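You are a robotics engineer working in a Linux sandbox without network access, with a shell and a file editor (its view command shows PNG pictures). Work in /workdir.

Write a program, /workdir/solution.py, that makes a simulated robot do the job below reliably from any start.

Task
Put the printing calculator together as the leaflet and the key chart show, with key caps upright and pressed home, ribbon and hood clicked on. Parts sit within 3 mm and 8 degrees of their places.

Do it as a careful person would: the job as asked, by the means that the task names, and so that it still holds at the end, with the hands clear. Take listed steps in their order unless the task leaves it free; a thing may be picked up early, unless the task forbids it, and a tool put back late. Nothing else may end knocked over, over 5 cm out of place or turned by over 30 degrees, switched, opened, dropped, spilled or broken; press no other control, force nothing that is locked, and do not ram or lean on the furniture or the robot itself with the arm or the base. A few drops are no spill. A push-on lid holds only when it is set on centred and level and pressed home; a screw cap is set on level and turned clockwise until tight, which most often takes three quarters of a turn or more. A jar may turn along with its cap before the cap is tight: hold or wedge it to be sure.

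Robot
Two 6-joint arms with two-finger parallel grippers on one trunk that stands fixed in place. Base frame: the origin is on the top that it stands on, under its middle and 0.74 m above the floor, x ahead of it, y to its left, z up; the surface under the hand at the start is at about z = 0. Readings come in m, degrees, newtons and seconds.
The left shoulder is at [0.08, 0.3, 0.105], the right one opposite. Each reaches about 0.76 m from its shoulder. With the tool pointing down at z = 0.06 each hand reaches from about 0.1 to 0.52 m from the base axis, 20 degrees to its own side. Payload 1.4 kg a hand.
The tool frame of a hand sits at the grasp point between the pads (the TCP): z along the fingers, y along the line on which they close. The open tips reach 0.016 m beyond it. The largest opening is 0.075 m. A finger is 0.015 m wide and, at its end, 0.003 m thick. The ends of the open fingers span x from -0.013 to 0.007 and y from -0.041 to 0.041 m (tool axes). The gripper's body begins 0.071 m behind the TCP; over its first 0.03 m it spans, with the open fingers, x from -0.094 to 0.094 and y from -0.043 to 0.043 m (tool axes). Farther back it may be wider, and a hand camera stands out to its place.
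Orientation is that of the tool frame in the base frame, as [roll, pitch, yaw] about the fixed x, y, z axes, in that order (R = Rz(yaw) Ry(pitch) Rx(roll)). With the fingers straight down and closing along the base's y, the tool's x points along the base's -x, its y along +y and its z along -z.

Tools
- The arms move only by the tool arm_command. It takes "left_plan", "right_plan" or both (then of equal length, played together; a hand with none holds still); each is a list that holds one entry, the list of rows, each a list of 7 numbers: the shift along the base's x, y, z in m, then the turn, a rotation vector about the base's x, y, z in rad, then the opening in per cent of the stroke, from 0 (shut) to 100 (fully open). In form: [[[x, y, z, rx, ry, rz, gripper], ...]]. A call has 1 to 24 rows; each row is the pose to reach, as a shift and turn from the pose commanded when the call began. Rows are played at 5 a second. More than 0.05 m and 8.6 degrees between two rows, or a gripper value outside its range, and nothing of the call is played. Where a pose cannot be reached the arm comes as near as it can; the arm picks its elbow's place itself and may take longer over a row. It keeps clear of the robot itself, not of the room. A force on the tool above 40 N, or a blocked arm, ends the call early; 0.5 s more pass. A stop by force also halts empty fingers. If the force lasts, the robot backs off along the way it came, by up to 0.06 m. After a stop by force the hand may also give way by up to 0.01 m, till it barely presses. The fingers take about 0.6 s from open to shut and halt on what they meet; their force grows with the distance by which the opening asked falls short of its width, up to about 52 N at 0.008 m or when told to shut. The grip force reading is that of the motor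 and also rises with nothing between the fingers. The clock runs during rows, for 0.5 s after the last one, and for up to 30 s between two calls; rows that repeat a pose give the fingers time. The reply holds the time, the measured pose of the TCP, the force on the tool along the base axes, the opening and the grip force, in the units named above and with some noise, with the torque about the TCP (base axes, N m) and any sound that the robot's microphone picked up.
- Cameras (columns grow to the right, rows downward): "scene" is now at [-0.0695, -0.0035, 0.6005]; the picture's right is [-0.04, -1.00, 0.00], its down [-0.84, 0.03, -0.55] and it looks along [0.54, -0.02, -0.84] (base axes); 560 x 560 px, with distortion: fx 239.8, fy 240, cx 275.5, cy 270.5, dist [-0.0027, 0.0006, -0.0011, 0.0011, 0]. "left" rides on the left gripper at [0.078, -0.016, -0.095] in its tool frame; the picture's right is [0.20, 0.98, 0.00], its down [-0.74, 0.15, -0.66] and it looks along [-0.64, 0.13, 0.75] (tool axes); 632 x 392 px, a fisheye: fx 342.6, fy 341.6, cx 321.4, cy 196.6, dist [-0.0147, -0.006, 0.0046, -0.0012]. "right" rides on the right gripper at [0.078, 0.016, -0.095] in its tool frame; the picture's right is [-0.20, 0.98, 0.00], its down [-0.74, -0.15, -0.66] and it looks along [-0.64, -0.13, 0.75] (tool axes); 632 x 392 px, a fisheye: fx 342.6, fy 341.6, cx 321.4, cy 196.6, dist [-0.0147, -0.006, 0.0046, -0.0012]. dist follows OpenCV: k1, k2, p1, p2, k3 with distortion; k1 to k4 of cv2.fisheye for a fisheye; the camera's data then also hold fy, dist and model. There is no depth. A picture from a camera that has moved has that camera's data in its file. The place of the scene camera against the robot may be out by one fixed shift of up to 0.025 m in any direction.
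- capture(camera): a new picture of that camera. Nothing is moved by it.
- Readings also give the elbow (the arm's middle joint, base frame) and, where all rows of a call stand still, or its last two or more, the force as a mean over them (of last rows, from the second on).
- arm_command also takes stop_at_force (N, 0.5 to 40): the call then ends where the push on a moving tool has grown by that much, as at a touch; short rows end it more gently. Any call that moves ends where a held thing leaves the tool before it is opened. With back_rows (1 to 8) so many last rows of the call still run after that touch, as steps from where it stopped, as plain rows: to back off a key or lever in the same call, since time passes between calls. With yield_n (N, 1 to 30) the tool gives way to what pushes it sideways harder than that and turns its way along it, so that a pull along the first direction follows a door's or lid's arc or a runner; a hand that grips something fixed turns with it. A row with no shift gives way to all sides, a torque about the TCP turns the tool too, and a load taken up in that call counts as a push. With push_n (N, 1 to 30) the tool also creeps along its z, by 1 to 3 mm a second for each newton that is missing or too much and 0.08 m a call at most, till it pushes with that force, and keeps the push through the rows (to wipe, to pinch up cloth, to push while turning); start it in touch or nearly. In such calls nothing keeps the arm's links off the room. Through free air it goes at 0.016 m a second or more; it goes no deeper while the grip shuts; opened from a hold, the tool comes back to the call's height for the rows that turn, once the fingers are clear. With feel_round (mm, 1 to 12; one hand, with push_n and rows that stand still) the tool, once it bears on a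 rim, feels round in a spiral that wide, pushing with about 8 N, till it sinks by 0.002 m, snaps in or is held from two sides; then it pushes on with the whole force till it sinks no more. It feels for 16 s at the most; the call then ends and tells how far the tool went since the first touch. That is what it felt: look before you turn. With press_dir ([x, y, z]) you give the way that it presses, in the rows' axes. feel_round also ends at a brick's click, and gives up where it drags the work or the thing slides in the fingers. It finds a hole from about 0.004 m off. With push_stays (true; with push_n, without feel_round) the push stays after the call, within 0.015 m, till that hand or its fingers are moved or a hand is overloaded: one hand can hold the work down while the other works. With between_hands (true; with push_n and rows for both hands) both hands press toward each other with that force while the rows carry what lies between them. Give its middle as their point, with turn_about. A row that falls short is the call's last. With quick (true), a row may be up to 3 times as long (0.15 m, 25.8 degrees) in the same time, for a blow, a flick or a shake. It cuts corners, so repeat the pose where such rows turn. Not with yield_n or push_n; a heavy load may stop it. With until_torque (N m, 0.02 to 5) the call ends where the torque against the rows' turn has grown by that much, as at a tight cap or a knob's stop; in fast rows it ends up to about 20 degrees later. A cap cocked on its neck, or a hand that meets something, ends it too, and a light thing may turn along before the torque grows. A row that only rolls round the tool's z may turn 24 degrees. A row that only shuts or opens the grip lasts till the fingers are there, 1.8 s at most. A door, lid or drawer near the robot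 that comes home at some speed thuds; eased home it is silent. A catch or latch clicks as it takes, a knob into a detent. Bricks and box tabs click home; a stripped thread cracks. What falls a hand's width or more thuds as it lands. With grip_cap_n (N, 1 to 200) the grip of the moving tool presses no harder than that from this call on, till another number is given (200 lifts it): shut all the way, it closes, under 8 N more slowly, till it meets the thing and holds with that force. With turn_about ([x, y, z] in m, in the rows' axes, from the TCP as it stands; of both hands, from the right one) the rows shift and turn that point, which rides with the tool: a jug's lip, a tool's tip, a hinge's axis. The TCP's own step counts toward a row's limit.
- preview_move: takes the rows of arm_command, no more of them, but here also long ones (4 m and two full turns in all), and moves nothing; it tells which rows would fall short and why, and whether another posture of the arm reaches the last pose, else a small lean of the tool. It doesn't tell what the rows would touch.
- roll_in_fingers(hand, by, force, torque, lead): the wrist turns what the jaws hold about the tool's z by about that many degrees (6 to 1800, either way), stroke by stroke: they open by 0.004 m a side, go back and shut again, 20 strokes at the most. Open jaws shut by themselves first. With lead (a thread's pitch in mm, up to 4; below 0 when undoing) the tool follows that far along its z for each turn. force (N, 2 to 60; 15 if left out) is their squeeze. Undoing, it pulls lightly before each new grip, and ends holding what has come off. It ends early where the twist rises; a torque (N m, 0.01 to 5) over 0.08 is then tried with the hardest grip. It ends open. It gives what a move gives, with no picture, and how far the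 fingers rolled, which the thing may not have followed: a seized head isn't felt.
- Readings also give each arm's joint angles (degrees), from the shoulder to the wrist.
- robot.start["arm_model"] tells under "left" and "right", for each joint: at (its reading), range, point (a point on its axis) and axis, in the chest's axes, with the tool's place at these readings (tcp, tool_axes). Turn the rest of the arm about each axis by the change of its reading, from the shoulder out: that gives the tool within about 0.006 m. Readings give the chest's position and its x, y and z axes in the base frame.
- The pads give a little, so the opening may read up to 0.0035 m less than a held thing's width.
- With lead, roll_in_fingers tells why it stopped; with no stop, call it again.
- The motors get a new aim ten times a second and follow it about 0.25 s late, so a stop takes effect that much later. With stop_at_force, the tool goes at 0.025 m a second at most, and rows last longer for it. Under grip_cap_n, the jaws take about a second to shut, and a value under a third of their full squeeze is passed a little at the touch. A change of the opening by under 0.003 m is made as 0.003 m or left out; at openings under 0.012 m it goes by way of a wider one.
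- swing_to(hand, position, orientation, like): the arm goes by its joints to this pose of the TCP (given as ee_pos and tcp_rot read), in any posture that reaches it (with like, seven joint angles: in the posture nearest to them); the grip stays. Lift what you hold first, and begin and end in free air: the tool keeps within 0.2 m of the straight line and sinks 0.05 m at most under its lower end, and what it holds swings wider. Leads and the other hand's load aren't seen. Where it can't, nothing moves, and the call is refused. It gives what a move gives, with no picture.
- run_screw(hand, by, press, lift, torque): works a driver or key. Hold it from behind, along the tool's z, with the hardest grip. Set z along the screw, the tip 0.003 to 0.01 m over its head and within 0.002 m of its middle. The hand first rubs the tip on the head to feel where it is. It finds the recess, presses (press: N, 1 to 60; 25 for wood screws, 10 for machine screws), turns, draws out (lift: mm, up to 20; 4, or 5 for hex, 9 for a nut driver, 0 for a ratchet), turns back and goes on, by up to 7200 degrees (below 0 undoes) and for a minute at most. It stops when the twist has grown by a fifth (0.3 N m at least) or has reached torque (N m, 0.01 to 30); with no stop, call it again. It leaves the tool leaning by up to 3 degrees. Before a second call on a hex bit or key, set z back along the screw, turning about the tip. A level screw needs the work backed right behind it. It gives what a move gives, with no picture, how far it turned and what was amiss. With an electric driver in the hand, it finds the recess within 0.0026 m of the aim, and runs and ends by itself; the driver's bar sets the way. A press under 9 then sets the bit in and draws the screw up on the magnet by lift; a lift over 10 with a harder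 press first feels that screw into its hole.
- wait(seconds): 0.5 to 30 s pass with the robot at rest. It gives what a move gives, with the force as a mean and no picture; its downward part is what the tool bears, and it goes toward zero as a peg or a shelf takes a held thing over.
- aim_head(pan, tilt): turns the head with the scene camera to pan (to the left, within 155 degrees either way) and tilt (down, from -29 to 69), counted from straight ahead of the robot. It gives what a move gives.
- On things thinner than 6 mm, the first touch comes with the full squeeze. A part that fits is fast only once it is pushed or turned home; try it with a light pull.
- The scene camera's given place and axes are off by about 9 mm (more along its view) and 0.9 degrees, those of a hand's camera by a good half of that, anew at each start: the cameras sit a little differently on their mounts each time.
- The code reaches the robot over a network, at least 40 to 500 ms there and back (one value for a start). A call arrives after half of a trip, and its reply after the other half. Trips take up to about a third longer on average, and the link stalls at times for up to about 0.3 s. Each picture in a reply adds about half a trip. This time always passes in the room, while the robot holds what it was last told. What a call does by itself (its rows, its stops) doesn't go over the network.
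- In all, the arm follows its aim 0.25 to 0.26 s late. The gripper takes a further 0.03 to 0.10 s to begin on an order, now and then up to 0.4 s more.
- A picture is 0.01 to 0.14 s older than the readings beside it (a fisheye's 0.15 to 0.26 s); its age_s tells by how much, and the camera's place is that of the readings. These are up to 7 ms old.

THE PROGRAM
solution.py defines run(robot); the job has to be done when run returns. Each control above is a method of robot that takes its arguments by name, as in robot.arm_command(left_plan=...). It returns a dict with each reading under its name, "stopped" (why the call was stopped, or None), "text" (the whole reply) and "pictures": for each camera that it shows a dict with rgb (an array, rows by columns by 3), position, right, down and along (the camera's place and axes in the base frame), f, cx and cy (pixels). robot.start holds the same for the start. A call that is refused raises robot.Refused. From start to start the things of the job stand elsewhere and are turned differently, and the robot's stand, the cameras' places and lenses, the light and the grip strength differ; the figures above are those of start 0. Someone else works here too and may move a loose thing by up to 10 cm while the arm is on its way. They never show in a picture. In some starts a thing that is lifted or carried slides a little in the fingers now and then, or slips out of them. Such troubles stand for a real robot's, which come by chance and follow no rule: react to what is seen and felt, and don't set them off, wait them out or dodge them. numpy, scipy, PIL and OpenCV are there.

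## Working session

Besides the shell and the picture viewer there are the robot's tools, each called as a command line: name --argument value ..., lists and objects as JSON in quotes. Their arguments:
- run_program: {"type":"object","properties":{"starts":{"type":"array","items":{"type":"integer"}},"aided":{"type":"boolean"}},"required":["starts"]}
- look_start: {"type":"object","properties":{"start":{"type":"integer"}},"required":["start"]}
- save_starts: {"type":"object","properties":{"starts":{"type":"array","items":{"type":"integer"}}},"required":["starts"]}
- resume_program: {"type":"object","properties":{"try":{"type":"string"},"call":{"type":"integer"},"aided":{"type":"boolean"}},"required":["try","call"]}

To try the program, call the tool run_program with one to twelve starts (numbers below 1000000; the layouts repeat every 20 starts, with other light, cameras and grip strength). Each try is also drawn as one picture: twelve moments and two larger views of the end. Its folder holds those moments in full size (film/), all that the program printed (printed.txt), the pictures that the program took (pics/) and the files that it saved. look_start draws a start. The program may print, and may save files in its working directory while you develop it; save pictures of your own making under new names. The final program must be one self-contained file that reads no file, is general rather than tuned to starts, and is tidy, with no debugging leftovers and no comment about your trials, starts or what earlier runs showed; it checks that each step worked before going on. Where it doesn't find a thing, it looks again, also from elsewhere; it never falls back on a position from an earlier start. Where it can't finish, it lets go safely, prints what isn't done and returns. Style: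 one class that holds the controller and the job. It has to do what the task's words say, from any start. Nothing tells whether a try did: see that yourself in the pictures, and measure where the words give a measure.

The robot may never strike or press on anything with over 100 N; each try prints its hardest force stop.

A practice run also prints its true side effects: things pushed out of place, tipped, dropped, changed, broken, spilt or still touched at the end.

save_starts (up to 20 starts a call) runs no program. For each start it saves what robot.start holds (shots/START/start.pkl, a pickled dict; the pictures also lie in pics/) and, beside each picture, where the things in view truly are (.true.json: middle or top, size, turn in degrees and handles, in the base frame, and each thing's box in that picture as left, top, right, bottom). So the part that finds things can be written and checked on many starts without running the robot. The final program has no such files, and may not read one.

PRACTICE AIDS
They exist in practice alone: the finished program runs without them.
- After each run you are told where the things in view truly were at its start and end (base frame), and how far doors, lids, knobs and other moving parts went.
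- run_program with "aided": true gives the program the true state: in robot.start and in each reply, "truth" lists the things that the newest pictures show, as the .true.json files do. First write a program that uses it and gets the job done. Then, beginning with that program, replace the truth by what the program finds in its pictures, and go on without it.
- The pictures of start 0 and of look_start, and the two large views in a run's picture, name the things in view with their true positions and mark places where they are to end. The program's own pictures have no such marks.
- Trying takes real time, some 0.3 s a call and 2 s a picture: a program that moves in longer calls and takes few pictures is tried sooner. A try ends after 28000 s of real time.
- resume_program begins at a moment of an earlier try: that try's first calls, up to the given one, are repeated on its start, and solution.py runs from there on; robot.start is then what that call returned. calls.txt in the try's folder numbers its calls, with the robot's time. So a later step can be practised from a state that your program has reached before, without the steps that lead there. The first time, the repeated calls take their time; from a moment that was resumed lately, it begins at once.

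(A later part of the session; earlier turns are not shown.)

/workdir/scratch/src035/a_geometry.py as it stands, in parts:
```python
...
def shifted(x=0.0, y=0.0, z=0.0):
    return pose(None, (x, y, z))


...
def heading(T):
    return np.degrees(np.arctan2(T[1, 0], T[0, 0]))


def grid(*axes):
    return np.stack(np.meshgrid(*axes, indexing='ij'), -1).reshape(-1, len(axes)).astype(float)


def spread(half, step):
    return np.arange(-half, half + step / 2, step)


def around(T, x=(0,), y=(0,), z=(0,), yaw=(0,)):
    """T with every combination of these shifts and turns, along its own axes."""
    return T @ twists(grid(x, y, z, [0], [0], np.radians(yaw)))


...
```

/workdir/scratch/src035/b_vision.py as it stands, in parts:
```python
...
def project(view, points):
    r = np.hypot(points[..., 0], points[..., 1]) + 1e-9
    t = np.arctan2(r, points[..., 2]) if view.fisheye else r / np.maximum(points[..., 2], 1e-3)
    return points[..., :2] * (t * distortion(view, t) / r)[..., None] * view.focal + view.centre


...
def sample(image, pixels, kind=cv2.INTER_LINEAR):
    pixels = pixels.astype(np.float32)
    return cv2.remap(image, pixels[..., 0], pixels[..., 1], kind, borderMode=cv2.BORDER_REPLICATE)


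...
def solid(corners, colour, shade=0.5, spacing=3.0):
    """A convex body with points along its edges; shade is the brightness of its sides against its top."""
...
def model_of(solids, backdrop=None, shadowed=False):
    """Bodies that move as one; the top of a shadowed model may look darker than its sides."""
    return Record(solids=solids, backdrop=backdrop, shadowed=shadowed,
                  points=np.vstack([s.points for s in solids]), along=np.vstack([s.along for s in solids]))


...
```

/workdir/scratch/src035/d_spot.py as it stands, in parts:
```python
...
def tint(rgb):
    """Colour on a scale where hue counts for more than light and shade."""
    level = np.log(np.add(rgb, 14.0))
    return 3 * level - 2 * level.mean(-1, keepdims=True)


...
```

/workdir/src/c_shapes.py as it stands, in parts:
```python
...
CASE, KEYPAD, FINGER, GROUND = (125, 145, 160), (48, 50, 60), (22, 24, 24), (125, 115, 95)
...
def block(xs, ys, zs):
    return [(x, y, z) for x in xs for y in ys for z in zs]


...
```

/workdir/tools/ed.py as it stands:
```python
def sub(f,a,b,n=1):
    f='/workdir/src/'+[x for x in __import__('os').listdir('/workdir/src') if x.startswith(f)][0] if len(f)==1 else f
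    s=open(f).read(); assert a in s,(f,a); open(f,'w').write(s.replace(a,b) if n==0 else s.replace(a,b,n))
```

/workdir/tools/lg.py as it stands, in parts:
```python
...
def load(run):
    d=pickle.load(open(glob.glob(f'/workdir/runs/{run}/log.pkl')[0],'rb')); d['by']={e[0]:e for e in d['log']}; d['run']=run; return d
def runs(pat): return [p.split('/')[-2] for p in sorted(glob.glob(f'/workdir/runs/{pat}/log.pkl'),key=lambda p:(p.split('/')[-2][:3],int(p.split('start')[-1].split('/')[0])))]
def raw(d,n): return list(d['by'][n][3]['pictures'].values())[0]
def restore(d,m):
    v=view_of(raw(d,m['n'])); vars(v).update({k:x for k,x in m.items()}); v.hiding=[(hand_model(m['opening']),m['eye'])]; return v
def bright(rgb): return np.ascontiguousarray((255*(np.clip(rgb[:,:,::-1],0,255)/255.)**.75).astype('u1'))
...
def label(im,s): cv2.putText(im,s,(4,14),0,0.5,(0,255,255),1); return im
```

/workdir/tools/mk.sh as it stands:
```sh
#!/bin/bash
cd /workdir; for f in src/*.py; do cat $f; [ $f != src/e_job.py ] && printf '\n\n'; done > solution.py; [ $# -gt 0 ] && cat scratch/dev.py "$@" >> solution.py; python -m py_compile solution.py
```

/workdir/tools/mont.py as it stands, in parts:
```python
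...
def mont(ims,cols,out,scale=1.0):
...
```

```bash
cd /workdir && cat src/b_vision.py; ls shots | tr '\n' ' '; cat tools/mont.py
```

```text
# ---------------------------------------------------------------- cameras

GAMMA = 1.8


def view_of(picture):
    axes = np.transpose([picture['right'], picture['down'], picture['along']])
    rgb = picture['rgb'].astype(np.float32)
    return Record(rgb=cv2.GaussianBlur(rgb, (0, 0), 0.6),
                  light=cv2.GaussianBlur(255 * (rgb / 255) ** GAMMA, (0, 0), 0.6),
                  focal=np.array([picture['f'], picture.get('fy', picture['f'])]),
                  centre=np.array([picture['cx'], picture['cy']]),
                  dist=np.array(picture.get('dist', [0.0] * 4)),
                  fisheye=picture.get('model') == 'fisheye',
                  read=pose(Rotation.from_matrix(axes).as_matrix(), np.array(picture['position']) * 1000))


def distortion(view, t):
    k, t2 = view.dist, t * t
    return 1 + t2 * (k[0] + t2 * (k[1] + (t2 * (k[2] + t2 * k[3]) if view.fisheye else 0)))


def project(view, points):
    r = np.hypot(points[..., 0], points[..., 1]) + 1e-9
    t = np.arctan2(r, points[..., 2]) if view.fisheye else r / np.maximum(points[..., 2], 1e-3)
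    return points[..., :2] * (t * distortion(view, t) / r)[..., None] * view.focal + view.centre


def rays(view, pixels):
    m = (pixels - view.centre) / view.focal
    t = d = norm(m, axis=-1) + 1e-9
    for _ in range(4):
        t = d / distortion(view, t)
    t = t if view.fisheye else np.arctan(t)
    return np.concatenate([m * (np.sin(t) / d)[..., None], np.cos(t)[..., None]], -1)


def inside(view, pixels, margin=4):
    return ((pixels > margin) & (pixels < np.array(view.rgb.shape[1::-1]) - 1 - margin)).all(-1)


def sample(image, pixels, kind=cv2.INTER_LINEAR):
    pixels = pixels.astype(np.float32)
    return cv2.remap(image, pixels[..., 0], pixels[..., 1], kind, borderMode=cv2.BORDER_REPLICATE)


def camera_mount(s):
    """Where a hand's camera is meant to sit in the tool frame; s is 1 on the left and -1 on the right."""
    axes = np.transpose([[0.2029 * s, 0.9792, 0], [-0.7384, 0.153 * s, -0.6568], [-0.6431, 0.1333 * s, 0.7541]])
    return pose(Rotation.from_matrix(axes).as_matrix(), (78, -16.2 * s, -95.2))


# ---------------------------------------------------------------- edge models

def solid(corners, colour, shade=0.5, spacing=3.0):
    """A convex body with points along its edges; shade is the brightness of its sides against its top."""
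    corners = np.array(corners, float)
    hull = ConvexHull(corners)
    planes, face = np.unique(np.round(hull.equations, 4) + 0.0, axis=0, return_inverse=True)
    points, along = [], []
    for i, (triangle, neighbours) in enumerate(zip(hull.simplices, hull.neighbors)):
        for k in range(3):
            if spacing and neighbours[k] > i and face[neighbours[k]] != face[i]:
                a, b = corners[np.delete(triangle, k)]
                count = round(norm(b - a) / spacing)
                points += [a + (b - a) * (j + 1) / (count + 1) for j in range(count)]
                along += [unit(b - a)] * count
    centre = corners.mean(0)
    return Record(corners=corners, planes=planes, centre=centre, radius=norm(corners - centre, axis=1).max(),
                  tones=np.outer(shade + (1 - shade) * np.clip(planes[:, 2], 0, 1), colour),
                  points=np.reshape(points, (-1, 3)), along=np.reshape(along, (-1, 3)))


def model_of(solids, backdrop=None, shadowed=False):
    """Bodies that move as one; the top of a shadowed model may look darker than its sides."""
    return Record(solids=solids, backdrop=backdrop, shadowed=shadowed,
                  points=np.vstack([s.points for s in solids]), along=np.vstack([s.along for s in solids]))


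def cast(scene, directions):
    """Depth, tone and index of what the rays meet first; a scene lists (model, pose in the camera)."""
    count = len(directions)
    depth, tone, which = np.full(count, np.inf), np.full((count, 3), np.nan), np.full(count, -1)
    for index, (model, T) in enumerate(scene):
        eye, local = inv(T)[:3, 3], directions @ T[:3, :3]
        for body in model.solids:
            c = body.centre - eye
            i = np.flatnonzero(c @ c - (local @ c) ** 2 < body.radius ** 2)
            if not len(i):
                continue
            slope = local[i] @ body.planes[:, :3].T + 1e-12
            t = -(body.planes[:, :3] @ eye + body.planes[:, 3]) / slope
            entries = np.where(slope < 0, t, -np.inf)
            entry = entries.max(1)
            hit = (entry > 0) & (entry < np.where(slope > 0, t, np.inf).min(1)) & (entry < depth[i])
            depth[i[hit]], tone[i[hit]], which[i[hit]] = entry[hit], body.tones[entries.argmax(1)[hit]], index
    return depth, tone, which


def visible_edges(view, model, T, others=()):
    """The edge points that should show plainly: model point, pixel, normal and expected change of colour."""
    scene = [(model, T), *others]
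    points = apply(T, model.points)
    i = np.flatnonzero(inside(view, project(view, points)) & (points[:, 2] > 10))
    i = i[cast(scene, unit(points[i]))[0] > norm(points[i], axis=1) - 0.7]
    distance, pixels = norm(points[i], axis=1), project(view, points[i])
    tangent = (project(view, points[i] + 0.1 * model.along[i] @ T[:3, :3].T) - pixels) / 0.1
    normal = unit(tangent)[:, ::-1] * [1, -1]
    across = pixels[:, None] + normal[:, None] * np.array([[-2.4], [-0.4], [0.4], [2.4]])
    depth, tone, which = cast(scene, rays(view, across).reshape(-1, 3))
    depth, tone, which = depth.reshape(-1, 4), tone.reshape(-1, 4, 3), which.reshape(-1, 4)
    if model.backdrop is not None:
        tone[which < 0] = model.backdrop
    unknown = np.isnan(tone[:, 1:3, 0]).any(1)
    tone = np.nan_to_num(tone, nan=-100)
    change = tone[:, 2] - tone[:, 1]
    size = norm(change, axis=1)
    crease = (which[:, 1:3] == 0).all(1) & (norm(unit(tone[:, 1]) - unit(tone[:, 2]), axis=1) < 0.01)
    alone = norm(tone[:, 0] - tone[:, 1], axis=1) + norm(tone[:, 3] - tone[:, 2], axis=1) < 0.6 * size
    strong = unknown | (size > norm(tone[:, 2] + tone[:, 1], axis=1) / 8)
    sideways = norm(tangent, axis=1) * distance > 0.3 * view.focal[0]
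    covered = ((which > 0) & (depth < distance[:, None] - 1)).any(1)
    keep = alone & strong & sideways & ~covered
    return Record(points=model.points[i[keep]], pixels=pixels[keep], normal=normal[keep],
                  change=(unit(change) * ~(unknown | crease & model.shadowed)[:, None])[keep])


def edge_peaks(view, edges, reach):
    """Offsets and contrasts of the three strongest picture edges across each model edge."""
    offsets = spread(reach + 1.5, 0.5)
    line = edges.pixels[:, None] + edges.normal[:, None] * offsets[:, None]
    side = 1.2 * edges.normal[:, None, ::-1] * [1, -1]
    profile = sum(sample(view.light, line + k * side, cv2.INTER_CUBIC) for k in (-1, 0, 1)) / 3
    slope = profile[:, 4:] - profile[:, :-4]
    level = np.maximum((profile[:, 4:] + profile[:, :-4]).mean(2) / 510, 0.004) ** (1 / GAMMA)
    response = np.where(edges.change.any(1)[:, None], (slope * edges.change[:, None]).sum(2), norm(slope, axis=2))
    contrast = response / (np.sqrt(3) * GAMMA * level ** (GAMMA - 1) * (255 * level + 14))
    a, b, c = response[:, :-2], response[:, 1:-1], response[:, 2:]
    contrast = np.where((b > a) & (b >= c) & (contrast[:, 1:-1] > 0.11), contrast[:, 1:-1], 0)
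    at = offsets[3:-3] + np.clip(0.25 * (a - c) / np.minimum(a - 2 * b + c, -1e-6), -0.5, 0.5)
    best = np.argsort(-contrast, axis=1)[:, :3]
    return np.take_along_axis(at, best, 1), np.take_along_axis(contrast, best, 1)


def fit(view, model, T, others=(), slack=(20, 20, 20, 0.1, 0.1, 0.1), reaches=(8, 3), prior=None):
    """Refines a model's pose in the camera; slack is how far it may lie off the prior, in its own axes."""
    prior = T if prior is None else prior
    stiffness = np.diag(1 / np.square(slack)) if np.ndim(slack) == 1 else np.linalg.inv(slack)
    for reach in reaches:
        edges = visible_edges(view, model, T, others)
        if len(edges.points) < 6:
            return Record(pose=T, share=0.0, count=0, information=stiffness)
        at, contrast = edge_peaks(view, edges, reach)
        rows = np.arange(len(at))
        for scale in np.geomspace(0.7 * reach, 0.7, 7):
            points = apply(T, edges.points)
            pixels = project(view, points)
            pull = np.transpose([((project(view, points + 0.01 * axis) - pixels) * edges.normal).sum(1) / 0.01
                                 for axis in T[:3, :3].T])
            J = np.hstack([pull, np.cross(edges.points, pull)])
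            error = at - ((pixels - edges.pixels) * edges.normal).sum(1)[:, None]
            weight = 2 * np.minimum(contrast, 0.5) / (1 + (error / scale) ** 2) ** 2
            best = weight.argmax(1)
            error, weight = error[rows, best], weight[rows, best]
            information = J.T @ (J * weight[:, None])
            T = T @ twist(np.linalg.solve(information + stiffness,
                                          J.T @ (weight * error) - stiffness @ untwist(inv(prior) @ T)))
    good = (np.abs(error) < 1) & (weight > 0)
    return Record(pose=T, share=good.mean(), count=good.sum(), information=information)


def search(view, model, T, candidates, others=(), count=3, blur=2.0):
    """Of many poses near T, those that bring the model's edges best onto the picture's."""
    edges = visible_edges(view, model, T, others)
    if len(edges.points) < 6:
        return [T]
    few = slice(None, None, len(edges.points) // 200 + 1)
    grey = np.log(cv2.GaussianBlur(view.rgb.mean(2), (0, 0), blur) + 14)
    slope = np.dstack(np.gradient(grey)[::-1])
    pixels = project(view, edges.points[few] @ candidates[:, :3, :3].transpose(0, 2, 1) + candidates[:, None, :3, 3])
    across, sign = (sample(slope, pixels) * edges.normal[few]).sum(2), np.sign(edges.change[few].sum(1))
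    score = np.clip(np.where(sign == 0, np.abs(across) / 2, across * sign), -0.1 / blur, 0.2 / blur).mean(1)
    found = []
    for _ in range(count):
        best = score.argmax()
        found.append(candidates[best])
        score[np.abs(pixels[:, ::5] - pixels[best, ::5]).mean((1, 2)) < 2 * blur] = -np.inf
    return found


def best_of(fits):
    return max(fits, key=lambda f: f.share)


def by_merit(choices):
    return sorted((choice for choice in choices if np.isfinite(choice.merit)), key=lambda choice: -choice.merit)


0 1 10 11 12 13 14 15 16 17 18 19 2 3 4 5 6 7 8 9 import sys,cv2,numpy as np
def mont(ims,cols,out,scale=1.0):
    h=max(i.shape[0] for i in ims); w=max(i.shape[1] for i in ims)
    rows=(len(ims)+cols-1)//cols
    g=np.zeros((rows*h,cols*w,3),np.uint8)
    for k,i in enumerate(ims):
        if i.ndim==2: i=cv2.cvtColor(i,cv2.COLOR_GRAY2BGR)
        g[(k//cols)*h:(k//cols)*h+i.shape[0],(k%cols)*w:(k%cols)*w+i.shape[1]]=i
    if scale!=1: g=cv2.resize(g,None,fx=scale,fy=scale,interpolation=cv2.INTER_CUBIC if scale>1 else cv2.INTER_AREA)
    cv2.imwrite(out,g)
if __name__=='__main__':
    out,cols,scale=sys.argv[1],int(sys.argv[2]),float(sys.argv[3])
    ims=[]
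    for f in sys.argv[4:]:
        im=cv2.imread(f)
        if 'scene' not in f and 'film' not in f: im=np.ascontiguousarray(im[::-1,::-1])
        cv2.putText(im,f.split('/')[-1],(4,14),0,0.5,(0,255,255),1)
        ims.append(im)
    mont(ims,cols,out,scale)
```

```bash
cd /workdir && cat > scratch/q7.py <<'EOF'
import sys; sys.path.insert(0,'/workdir/tools')
from lg import *
ims=[]
for r in runs('033*')[:6]:
    d=load(r); vs=[m for m in d['views'] if m['by']=='look_near'][:4]
    for m in vs[:1]: ims.append(label(np.ascontiguousarray(bright(raw(d,m['n'])['rgb'])[::-1,::-1]),r))
mont(ims,2,'/workdir/scratch/o.png')
EOF
python scratch/q7.py
```

```text
(no output)
```

View /workdir/scratch/o.png

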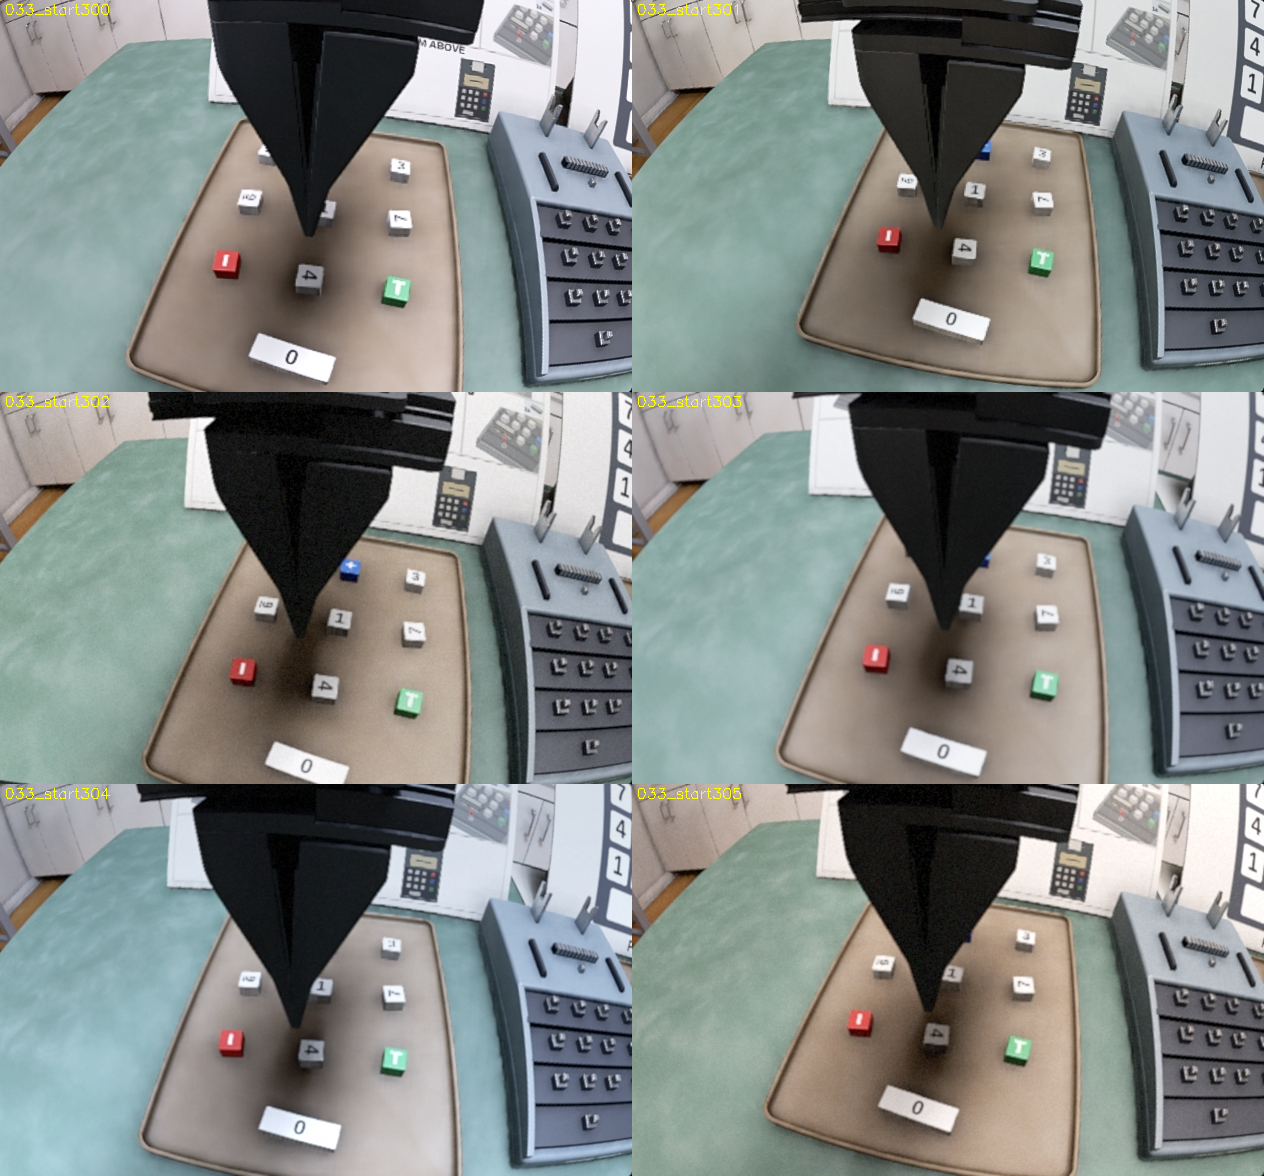

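```bash
cd /workdir && cat > scratch/p39.py <<'EOF'
import sys; sys.path.insert(0,'/workdir/tools')
from ed import sub
sub('c','''TRAY_FLOOR = 4.0
''','''TRAY_FLOOR, TRAY_RIM, TRAY_HALF = 4.0, 11.0, np.array([135.0, 110.0])
''')
sub('c','''@lru_cache(maxsize=None)
def hand_points''','''def rim_model():
    x, y = TRAY_HALF
    walls = [wall for s in (1, -1) for wall in (((s * (x - 4), s * x), (-y, y)), ((-x, x), (s * (y - 4), s * y)))]
    return model_of([solid(block(*wall, (0, TRAY_RIM)), GROUND, spacing=10) for wall in walls])


@lru_cache(maxsize=None)
def hand_points''')
sub('d','''RESTING = (10''','''def trays_near(view, T):
    """The pose near T, if there is one, whose outline parts a tray's brown from the table's green."""
    redness = tint(view.rgb) @ [1, -1, 0]
    ring = grid(spread(1, 0.1), spread(1, 0.1))
    ring = ring[np.abs(ring).max(1) > 0.95]
    for step in (6, 1):
        poses = around(T, spread(10 * step, step), spread(10 * step, step), [0], spread(2 * step, step / 2))
        seen = view.frame @ poses
        inner, outer = (sample(redness, project(view, np.c_[ring * (TRAY_HALF + side * (step + 1)), 0 * ring[:, 0] + TRAY_RIM]
                                                @ seen[:, :3, :3].transpose(0, 2, 1) + seen[:, None, :3, 3]))
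                        for side in (-1, 1))
        scores = np.clip(inner - outer, -0.6, 0.6).mean(1)
        T = poses[scores.argmax()]
    return T, scores.max()


RESTING = (10''')
EOF
python scratch/p39.py; tools/mk.sh; cat > scratch/t3.py <<'EOF'
import sys,time; sys.path.insert(0,'/workdir/tools')
from lg import *
np.set_printoptions(suppress=True,precision=1,linewidth=220)
for r in runs('03[2456]*')+runs('025*'):
    d=load(r)
    if 'truth' not in d['start']: continue
    t0={x['name'].split()[0]:x for x in d['start']['truth']}; o=np.array(t0['ribbon']['centre'][:2])*1000+[10,285]
    tr={}
    for e in d['log'][:200]:
        for t in e[3].get('truth',[]):
            if 'tray' in t['name']: tr.setdefault(t['name'].split()[0],(np.array(t['centre'][:2])*1000-o,t['yaw']+90))
    vs=[m for m in d['views'] if m['by']=='look_near'][:4]; out=[]
    for m in (vs[0],vs[2]):
        s=1 if m['hand']=='left' else -1; v=restore(d,m); t=time.time()
        T,sc=trays_near(v,shifted(-15,240*s)); k=tr.get('key' if s>0 else 'hood')
        out.append(f"{m['hand']} {T[:2,3]} {heading(T):.1f} score {sc:.2f} err {T[:2,3]-k[0] if k else None} {heading(T)-k[1] if k else 0:.1f} {time.time()-t:.1f}s")
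    print(r,' | '.join(out)); load.cache_clear()
EOF
python scratch/t3.py
```

```text
032_start1 left [-11. 233.] -0.5 score 0.34 err None 0.0 0.1s | right [ -12.3 -233.2] -1.0 score 0.25 err None 0.0 0.1s
032_start2 left [-26. 231.] -1.5 score 0.37 err None 0.0 0.1s | right [ -11. -236.] 0.0 score 0.35 err None 0.0 0.1s
032_start3 left [-33. 239.] 1.0 score 0.36 err None 0.0 0.1s | right [  -9. -234.] -0.5 score 0.38 err None 0.0 0.1s
032_start6 left [-26. 270.] 1.0 score 0.42 err [-4.  5.] 1.0 0.1s | right [  -9. -233.] 0.0 score 0.42 err [ 1. -3.] 0.0 0.1s
032_start7 left [-25.  251.9] -3.5 score 0.38 err None 0.0 0.1s | right [ -12. -235.] -0.5 score 0.37 err None 0.0 0.1s
032_start9 left [-27. 249.] 0.5 score 0.36 err [-2.  2.] 0.5 0.1s | right [ -11.  -233.2] -1.0 score 0.35 err [-1.  -3.2] -1.0 0.1s
034_start210 left [-16. 268.] -0.5 score 0.42 err None 0.0 0.1s | right [ -13. -235.] -0.5 score 0.39 err [-3. -5.] -0.5 0.1s
034_start303 left [-33. 237.] 0.5 score 0.36 err None 0.0 0.1s | right [ -10. -234.] 0.0 score 0.38 err [ 0. -4.] 0.0 0.1s
034_start304 left [-19.7 247.1] 2.5 score 0.39 err None 0.0 0.1s | right [ -10.2 -231.9] -1.0 score 0.33 err [-0.2 -1.9] -1.0 0.1s
034_start305 left [-16. 247.] 0.0 score 0.44 err None 0.0 0.1s | right [ -10. -235.] 0.0 score 0.41 err [ 0. -5.] 0.0 0.1s
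035_start0 left [-26.1 247.1] 1.0 score 0.42 err [-0.1  3.1] 1.0 0.1s | right [ -11.  -234.1] 1.0 score 0.35 err [-1.  -4.1] 1.0 0.1s
035_start2 left [-25.8 230.9] -1.5 score 0.37 err [-1.8  4.9] 0.5 0.1s | right [ -10. -235.] 0.0 score 0.35 err [ 0. -5.] 0.0 0.1s
035_start3 left [-30. 239.] 0.5 score 0.36 err [-2.  5.] 0.5 0.1s | right [  -9. -234.] 0.5 score 0.38 err [ 1. -4.] 0.5 0.1s
035_start6 left [-27. 270.] 1.0 score 0.41 err [-5.  5.] 1.0 0.1s | right [ -11. -233.] 0.0 score 0.45 err [-1. -3.] 0.0 0.1s
035_start7 left [-25.9 252.9] -3.5 score 0.38 err [-1.9  3.9] 0.5 0.1s | right [ -13. -234.] 0.0 score 0.38 err [-3. -4.] 0.0 0.1s
035_start10 left [-18. 270.] -1.0 score 0.41 err [-2.  3.] 0.0 0.1s | right [ -11. -235.] -1.0 score 0.36 err [-1. -5.] -1.0 0.1s
036_start2 left [-28. 230.] -1.0 score 0.37 err [-4.  4.] 1.0 0.1s | right [ -12. -236.] -0.5 score 0.35 err [-2. -6.] -0.5 0.1s
036_start9 left [-27. 250.] 0.5 score 0.37 err [-2.  3.] 0.5 0.1s | right [ -10. -234.] 0.0 score 0.37 err [ 0. -4.] 0.0 0.1s
036_start304 left [-19.1 247.1] 3.0 score 0.39 err [-1.1  7.1] 0.0 0.1s | right [ -10.2 -231.9] -1.0 score 0.33 err [-0.2 -1.9] -1.0 0.1s
025_start0 left [-27.1 247. ] 1.0 score 0.42 err None 0.0 0.1s | right [ -10.  -234.1] 1.0 score 0.35 err None 0.0 0.1s
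025_start2 left [-27. 231.] -1.0 score 0.36 err None 0.0 0.1s | right [ -12. -236.] 0.0 score 0.35 err None 0.0 0.1s
025_start3 left [-34. 239.] 0.5 score 0.35 err [-6.  5.] 0.5 0.1s | right [  -9. -234.] -1.0 score 0.37 err [ 1. -4.] -1.0 0.1s
025_start6 left [-26. 269.] 0.5 score 0.41 err None 0.0 0.1s | right [ -11.2 -231.9] -1.0 score 0.28 err None 0.0 0.1s
025_start7 left [-25.  252.9] -3.0 score 0.37 err [-1.   3.9] 1.0 0.1s | right [ -14. -234.] 0.0 score 0.38 err [-4. -4.] 0.0 0.1s
025_start8 left [-12. 236.] 0.0 score 0.41 err None 0.0 0.2s | right [ -11. -234.] 0.0 score 0.41 err None 0.0 0.1s
```

```bash
cd /workdir && wc -l src/*.py && cat tools/mk.sh && cat src/a_geometry.py src/b_vision.py
```

```text
  167 src/a_geometry.py
  198 src/b_vision.py
  217 src/c_shapes.py
  254 src/d_spot.py
  768 src/e_job.py
 1604 total
#!/bin/bash
cd /workdir; for f in src/*.py; do cat $f; [ $f != src/e_job.py ] && printf '\n\n'; done > solution.py; [ $# -gt 0 ] && cat scratch/dev.py "$@" >> solution.py; python -m py_compile solution.py
"""Puts the printing calculator together: ribbon, hood, paper roll, then the key caps row by row.

Lengths are in mm and poses are 4x4 matrices. Places are given in the calculator's frame: the
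origin lies on the table under its body, x points to its back, y to its left and z up.
"""
from functools import lru_cache
from itertools import islice
from types import SimpleNamespace as Record

import cv2
import numpy as np
from scipy.spatial import ConvexHull
from scipy.spatial.transform import Rotation

# ---------------------------------------------------------------- poses

UP = np.array([0.0, 0.0, 1.0])
norm = np.linalg.norm


def unit(v):
    return v / (norm(v, axis=-1, keepdims=True) + 1e-12)


def pose(rotation=None, position=(0, 0, 0)):
    T = np.eye(4)
    if rotation is not None:
        T[:3, :3] = rotation
    T[:3, 3] = position
    return T


def inv(T):
    return pose(T[:3, :3].T, -T[:3, :3].T @ T[:3, 3])


def apply(T, points):
    return np.asarray(points, float) @ T[:3, :3].T + T[:3, 3]


def rotation_of(vector):
    return cv2.Rodrigues(np.array(vector, float))[0]


def vector_of(T):
    return Rotation.from_matrix(T[:3, :3]).as_rotvec()


def turned(x=0.0, y=0.0, z=0.0):
    """The pose that turns by so many degrees about the fixed x, y and z axes."""
    return pose(Rotation.from_euler('xyz', [x, y, z], degrees=True).as_matrix())


def shifted(x=0.0, y=0.0, z=0.0):
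    return pose(None, (x, y, z))


def downward(yaw=0.0, lean=0.0):
    """A tool that points down, with its camera on the near side and its fingers leaning away from it."""
    return turned(y=180 - lean, z=yaw)


def twist(step):
    return pose(rotation_of(step[3:]), step[:3])


def twists(steps):
    T = np.tile(np.eye(4), (len(steps), 1, 1))
    T[:, :3, :3], T[:, :3, 3] = Rotation.from_rotvec(steps[:, 3:]).as_matrix(), steps[:, :3]
    return T


def untwist(T):
    return np.r_[T[:3, 3], vector_of(T)]


def stepped(T, step):
    """T shifted, and turned about its own origin, along the axes of the frame that it is given in."""
    return pose(rotation_of(step[3:]) @ T[:3, :3], T[:3, 3] + step[:3])


def step_between(start, end):
    return np.r_[end[:3, 3] - start[:3, 3], vector_of(end @ inv(start))]


def gap_between(start, end):
    """Distance in mm and angle in degrees."""
    step = step_between(start, end)
    return norm(step[:3]), np.degrees(norm(step[3:]))


def line(start, end, pace):
    """Evenly spaced poses that lead from start to end, at most pace apart."""
    distance, angle = gap_between(start, end)
    count = int(max(distance / pace, angle / 7.5)) + 1
    return [stepped(start, step_between(start, end) * (k + 1) / count) for k in range(count)]


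def heading(T):
    return np.degrees(np.arctan2(T[1, 0], T[0, 0]))


def grid(*axes):
    return np.stack(np.meshgrid(*axes, indexing='ij'), -1).reshape(-1, len(axes)).astype(float)


def spread(half, step):
    return np.arange(-half, half + step / 2, step)


def around(T, x=(0,), y=(0,), z=(0,), yaw=(0,)):
    """T with every combination of these shifts and turns, along its own axes."""
    return T @ twists(grid(x, y, z, [0], [0], np.radians(yaw)))


# ---------------------------------------------------------------- arm kinematics

JOINTS = [0, 1, 3, 4, 5, 6]
JOINT_STIFFNESS = np.repeat([80e3, 10e3], 3)  # N mm per radian


def chain_of(model, chest):
    return Record(zero=np.radians(model['at'])[JOINTS],
                  limits=np.radians(model['range'])[JOINTS],
                  points=(np.array(model['point'])[JOINTS] + chest) * 1000,
                  axes=unit(np.array(model['axis'], float)[JOINTS]),
                  tool=pose(Rotation.from_matrix(np.transpose(model['tool_axes'])).as_matrix(),
                            (np.array(model['tcp']) + chest) * 1000))


def forward(chain, joints):
    """The tool's pose in the base frame, and its Jacobian."""
    T, axes, points = np.eye(4), [], []
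    for axis, point, angle in zip(chain.axes, chain.points, joints - chain.zero):
        axes.append(T[:3, :3] @ axis)
        points.append(apply(T, point))
        R = rotation_of(axis * angle)
        T = T @ pose(R, point - R @ point)
    T = T @ chain.tool
    return T, np.vstack([np.cross(axes, T[:3, 3] - points).T, np.transpose(axes)])


def solve_joints(chain, goal, guess=None):
    """Joint angles for a pose, and the degrees left to the nearest limit (below 0: out of reach)."""
    joints, weight = np.array(chain.zero if guess is None else guess), np.repeat([1.0, 200.0], 3)
    for _ in range(25):
        T, J = forward(chain, joints)
        error, J = step_between(T, goal) * weight, J * weight[:, None]
        if norm(error) < 0.05:
            room = np.minimum(joints - chain.limits[:, 0], chain.limits[:, 1] - joints)
            return joints, np.degrees(room.min())
        change = J.T @ np.linalg.solve(J @ J.T + 10 * np.eye(6), error)
        joints += change * min(1, 0.5 / np.abs(change).max())
    return joints, -90.0


def error_basis(chain, joints):
    """How joint offsets, the arm's footing, the hand's seating and sag move the tool off its reading."""
    T, J = forward(chain, joints)
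    footing = np.eye(6)
    footing[:3, 3:] = np.cross(np.eye(3), T[:3, 3] - chain.points[0]).T
    return np.hstack([J, footing, np.kron(np.eye(2), T[:3, :3]), J[:, 1:4] * J[2, 1:4] / 1000])


ERROR_SPREAD = np.r_[[0.035] * 6, 25, 25, 4, 0.01, 0.01, 0.04, [2] * 3, [0.01] * 3, [0.06] * 3]


# ---------------------------------------------------------------- cameras

GAMMA = 1.8


def view_of(picture):
    axes = np.transpose([picture['right'], picture['down'], picture['along']])
    rgb = picture['rgb'].astype(np.float32)
    return Record(rgb=cv2.GaussianBlur(rgb, (0, 0), 0.6),
                  light=cv2.GaussianBlur(255 * (rgb / 255) ** GAMMA, (0, 0), 0.6),
                  focal=np.array([picture['f'], picture.get('fy', picture['f'])]),
                  centre=np.array([picture['cx'], picture['cy']]),
                  dist=np.array(picture.get('dist', [0.0] * 4)),
                  fisheye=picture.get('model') == 'fisheye',
                  read=pose(Rotation.from_matrix(axes).as_matrix(), np.array(picture['position']) * 1000))


def distortion(view, t):
    k, t2 = view.dist, t * t
    return 1 + t2 * (k[0] + t2 * (k[1] + (t2 * (k[2] + t2 * k[3]) if view.fisheye else 0)))


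def project(view, points):
    r = np.hypot(points[..., 0], points[..., 1]) + 1e-9
    t = np.arctan2(r, points[..., 2]) if view.fisheye else r / np.maximum(points[..., 2], 1e-3)
    return points[..., :2] * (t * distortion(view, t) / r)[..., None] * view.focal + view.centre


def rays(view, pixels):
    m = (pixels - view.centre) / view.focal
    t = d = norm(m, axis=-1) + 1e-9
    for _ in range(4):
        t = d / distortion(view, t)
    t = t if view.fisheye else np.arctan(t)
    return np.concatenate([m * (np.sin(t) / d)[..., None], np.cos(t)[..., None]], -1)


def inside(view, pixels, margin=4):
    return ((pixels > margin) & (pixels < np.array(view.rgb.shape[1::-1]) - 1 - margin)).all(-1)


def sample(image, pixels, kind=cv2.INTER_LINEAR):
    pixels = pixels.astype(np.float32)
    return cv2.remap(image, pixels[..., 0], pixels[..., 1], kind, borderMode=cv2.BORDER_REPLICATE)


def camera_mount(s):
    """Where a hand's camera is meant to sit in the tool frame; s is 1 on the left and -1 on the right."""
    axes = np.transpose([[0.2029 * s, 0.9792, 0], [-0.7384, 0.153 * s, -0.6568], [-0.6431, 0.1333 * s, 0.7541]])
    return pose(Rotation.from_matrix(axes).as_matrix(), (78, -16.2 * s, -95.2))


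# ---------------------------------------------------------------- edge models

def solid(corners, colour, shade=0.5, spacing=3.0):
    """A convex body with points along its edges; shade is the brightness of its sides against its top."""
    corners = np.array(corners, float)
    hull = ConvexHull(corners)
    planes, face = np.unique(np.round(hull.equations, 4) + 0.0, axis=0, return_inverse=True)
    points, along = [], []
    for i, (triangle, neighbours) in enumerate(zip(hull.simplices, hull.neighbors)):
        for k in range(3):
            if spacing and neighbours[k] > i and face[neighbours[k]] != face[i]:
                a, b = corners[np.delete(triangle, k)]
                count = round(norm(b - a) / spacing)
                points += [a + (b - a) * (j + 1) / (count + 1) for j in range(count)]
                along += [unit(b - a)] * count
    centre = corners.mean(0)
    return Record(corners=corners, planes=planes, centre=centre, radius=norm(corners - centre, axis=1).max(),
                  tones=np.outer(shade + (1 - shade) * np.clip(planes[:, 2], 0, 1), colour),
                  points=np.reshape(points, (-1, 3)), along=np.reshape(along, (-1, 3)))


def model_of(solids, backdrop=None, shadowed=False):
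    """Bodies that move as one; the top of a shadowed model may look darker than its sides."""
    return Record(solids=solids, backdrop=backdrop, shadowed=shadowed,
                  points=np.vstack([s.points for s in solids]), along=np.vstack([s.along for s in solids]))


def cast(scene, directions):
    """Depth, tone and index of what the rays meet first; a scene lists (model, pose in the camera)."""
    count = len(directions)
    depth, tone, which = np.full(count, np.inf), np.full((count, 3), np.nan), np.full(count, -1)
    for index, (model, T) in enumerate(scene):
        eye, local = inv(T)[:3, 3], directions @ T[:3, :3]
        for body in model.solids:
            c = body.centre - eye
            i = np.flatnonzero(c @ c - (local @ c) ** 2 < body.radius ** 2)
            if not len(i):
                continue
            slope = local[i] @ body.planes[:, :3].T + 1e-12
            t = -(body.planes[:, :3] @ eye + body.planes[:, 3]) / slope
            entries = np.where(slope < 0, t, -np.inf)
            entry = entries.max(1)
            hit = (entry > 0) & (entry < np.where(slope > 0, t, np.inf).min(1)) & (entry < depth[i])
            depth[i[hit]], tone[i[hit]], which[i[hit]] = entry[hit], body.tones[entries.argmax(1)[hit]], index
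    return depth, tone, which


def visible_edges(view, model, T, others=()):
    """The edge points that should show plainly: model point, pixel, normal and expected change of colour."""
    scene = [(model, T), *others]
    points = apply(T, model.points)
    i = np.flatnonzero(inside(view, project(view, points)) & (points[:, 2] > 10))
    i = i[cast(scene, unit(points[i]))[0] > norm(points[i], axis=1) - 0.7]
    distance, pixels = norm(points[i], axis=1), project(view, points[i])
    tangent = (project(view, points[i] + 0.1 * model.along[i] @ T[:3, :3].T) - pixels) / 0.1
    normal = unit(tangent)[:, ::-1] * [1, -1]
    across = pixels[:, None] + normal[:, None] * np.array([[-2.4], [-0.4], [0.4], [2.4]])
    depth, tone, which = cast(scene, rays(view, across).reshape(-1, 3))
    depth, tone, which = depth.reshape(-1, 4), tone.reshape(-1, 4, 3), which.reshape(-1, 4)
    if model.backdrop is not None:
        tone[which < 0] = model.backdrop
    unknown = np.isnan(tone[:, 1:3, 0]).any(1)
    tone = np.nan_to_num(tone, nan=-100)
    change = tone[:, 2] - tone[:, 1]
    size = norm(change, axis=1)
    crease = (which[:, 1:3] == 0).all(1) & (norm(unit(tone[:, 1]) - unit(tone[:, 2]), axis=1) < 0.01)
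    alone = norm(tone[:, 0] - tone[:, 1], axis=1) + norm(tone[:, 3] - tone[:, 2], axis=1) < 0.6 * size
    strong = unknown | (size > norm(tone[:, 2] + tone[:, 1], axis=1) / 8)
    sideways = norm(tangent, axis=1) * distance > 0.3 * view.focal[0]
    covered = ((which > 0) & (depth < distance[:, None] - 1)).any(1)
    keep = alone & strong & sideways & ~covered
    return Record(points=model.points[i[keep]], pixels=pixels[keep], normal=normal[keep],
                  change=(unit(change) * ~(unknown | crease & model.shadowed)[:, None])[keep])


def edge_peaks(view, edges, reach):
    """Offsets and contrasts of the three strongest picture edges across each model edge."""
    offsets = spread(reach + 1.5, 0.5)
    line = edges.pixels[:, None] + edges.normal[:, None] * offsets[:, None]
    side = 1.2 * edges.normal[:, None, ::-1] * [1, -1]
    profile = sum(sample(view.light, line + k * side, cv2.INTER_CUBIC) for k in (-1, 0, 1)) / 3
    slope = profile[:, 4:] - profile[:, :-4]
    level = np.maximum((profile[:, 4:] + profile[:, :-4]).mean(2) / 510, 0.004) ** (1 / GAMMA)
    response = np.where(edges.change.any(1)[:, None], (slope * edges.change[:, None]).sum(2), norm(slope, axis=2))
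    contrast = response / (np.sqrt(3) * GAMMA * level ** (GAMMA - 1) * (255 * level + 14))
    a, b, c = response[:, :-2], response[:, 1:-1], response[:, 2:]
    contrast = np.where((b > a) & (b >= c) & (contrast[:, 1:-1] > 0.11), contrast[:, 1:-1], 0)
    at = offsets[3:-3] + np.clip(0.25 * (a - c) / np.minimum(a - 2 * b + c, -1e-6), -0.5, 0.5)
    best = np.argsort(-contrast, axis=1)[:, :3]
    return np.take_along_axis(at, best, 1), np.take_along_axis(contrast, best, 1)


def fit(view, model, T, others=(), slack=(20, 20, 20, 0.1, 0.1, 0.1), reaches=(8, 3), prior=None):
    """Refines a model's pose in the camera; slack is how far it may lie off the prior, in its own axes."""
    prior = T if prior is None else prior
    stiffness = np.diag(1 / np.square(slack)) if np.ndim(slack) == 1 else np.linalg.inv(slack)
    for reach in reaches:
        edges = visible_edges(view, model, T, others)
        if len(edges.points) < 6:
            return Record(pose=T, share=0.0, count=0, information=stiffness)
        at, contrast = edge_peaks(view, edges, reach)
        rows = np.arange(len(at))
        for scale in np.geomspace(0.7 * reach, 0.7, 7):
            points = apply(T, edges.points)
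            pixels = project(view, points)
            pull = np.transpose([((project(view, points + 0.01 * axis) - pixels) * edges.normal).sum(1) / 0.01
                                 for axis in T[:3, :3].T])
            J = np.hstack([pull, np.cross(edges.points, pull)])
            error = at - ((pixels - edges.pixels) * edges.normal).sum(1)[:, None]
            weight = 2 * np.minimum(contrast, 0.5) / (1 + (error / scale) ** 2) ** 2
            best = weight.argmax(1)
            error, weight = error[rows, best], weight[rows, best]
            information = J.T @ (J * weight[:, None])
            T = T @ twist(np.linalg.solve(information + stiffness,
                                          J.T @ (weight * error) - stiffness @ untwist(inv(prior) @ T)))
    good = (np.abs(error) < 1) & (weight > 0)
    return Record(pose=T, share=good.mean(), count=good.sum(), information=information)


def search(view, model, T, candidates, others=(), count=3, blur=2.0):
    """Of many poses near T, those that bring the model's edges best onto the picture's."""
    edges = visible_edges(view, model, T, others)
    if len(edges.points) < 6:
        return [T]
    few = slice(None, None, len(edges.points) // 200 + 1)
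    grey = np.log(cv2.GaussianBlur(view.rgb.mean(2), (0, 0), blur) + 14)
    slope = np.dstack(np.gradient(grey)[::-1])
    pixels = project(view, edges.points[few] @ candidates[:, :3, :3].transpose(0, 2, 1) + candidates[:, None, :3, 3])
    across, sign = (sample(slope, pixels) * edges.normal[few]).sum(2), np.sign(edges.change[few].sum(1))
    score = np.clip(np.where(sign == 0, np.abs(across) / 2, across * sign), -0.1 / blur, 0.2 / blur).mean(1)
    found = []
    for _ in range(count):
        best = score.argmax()
        found.append(candidates[best])
        score[np.abs(pixels[:, ::5] - pixels[best, ::5]).mean((1, 2)) < 2 * blur] = -np.inf
    return found


def best_of(fits):
    return max(fits, key=lambda f: f.share)


def by_merit(choices):
    return sorted((choice for choice in choices if np.isfinite(choice.merit)), key=lambda choice: -choice.merit)
```

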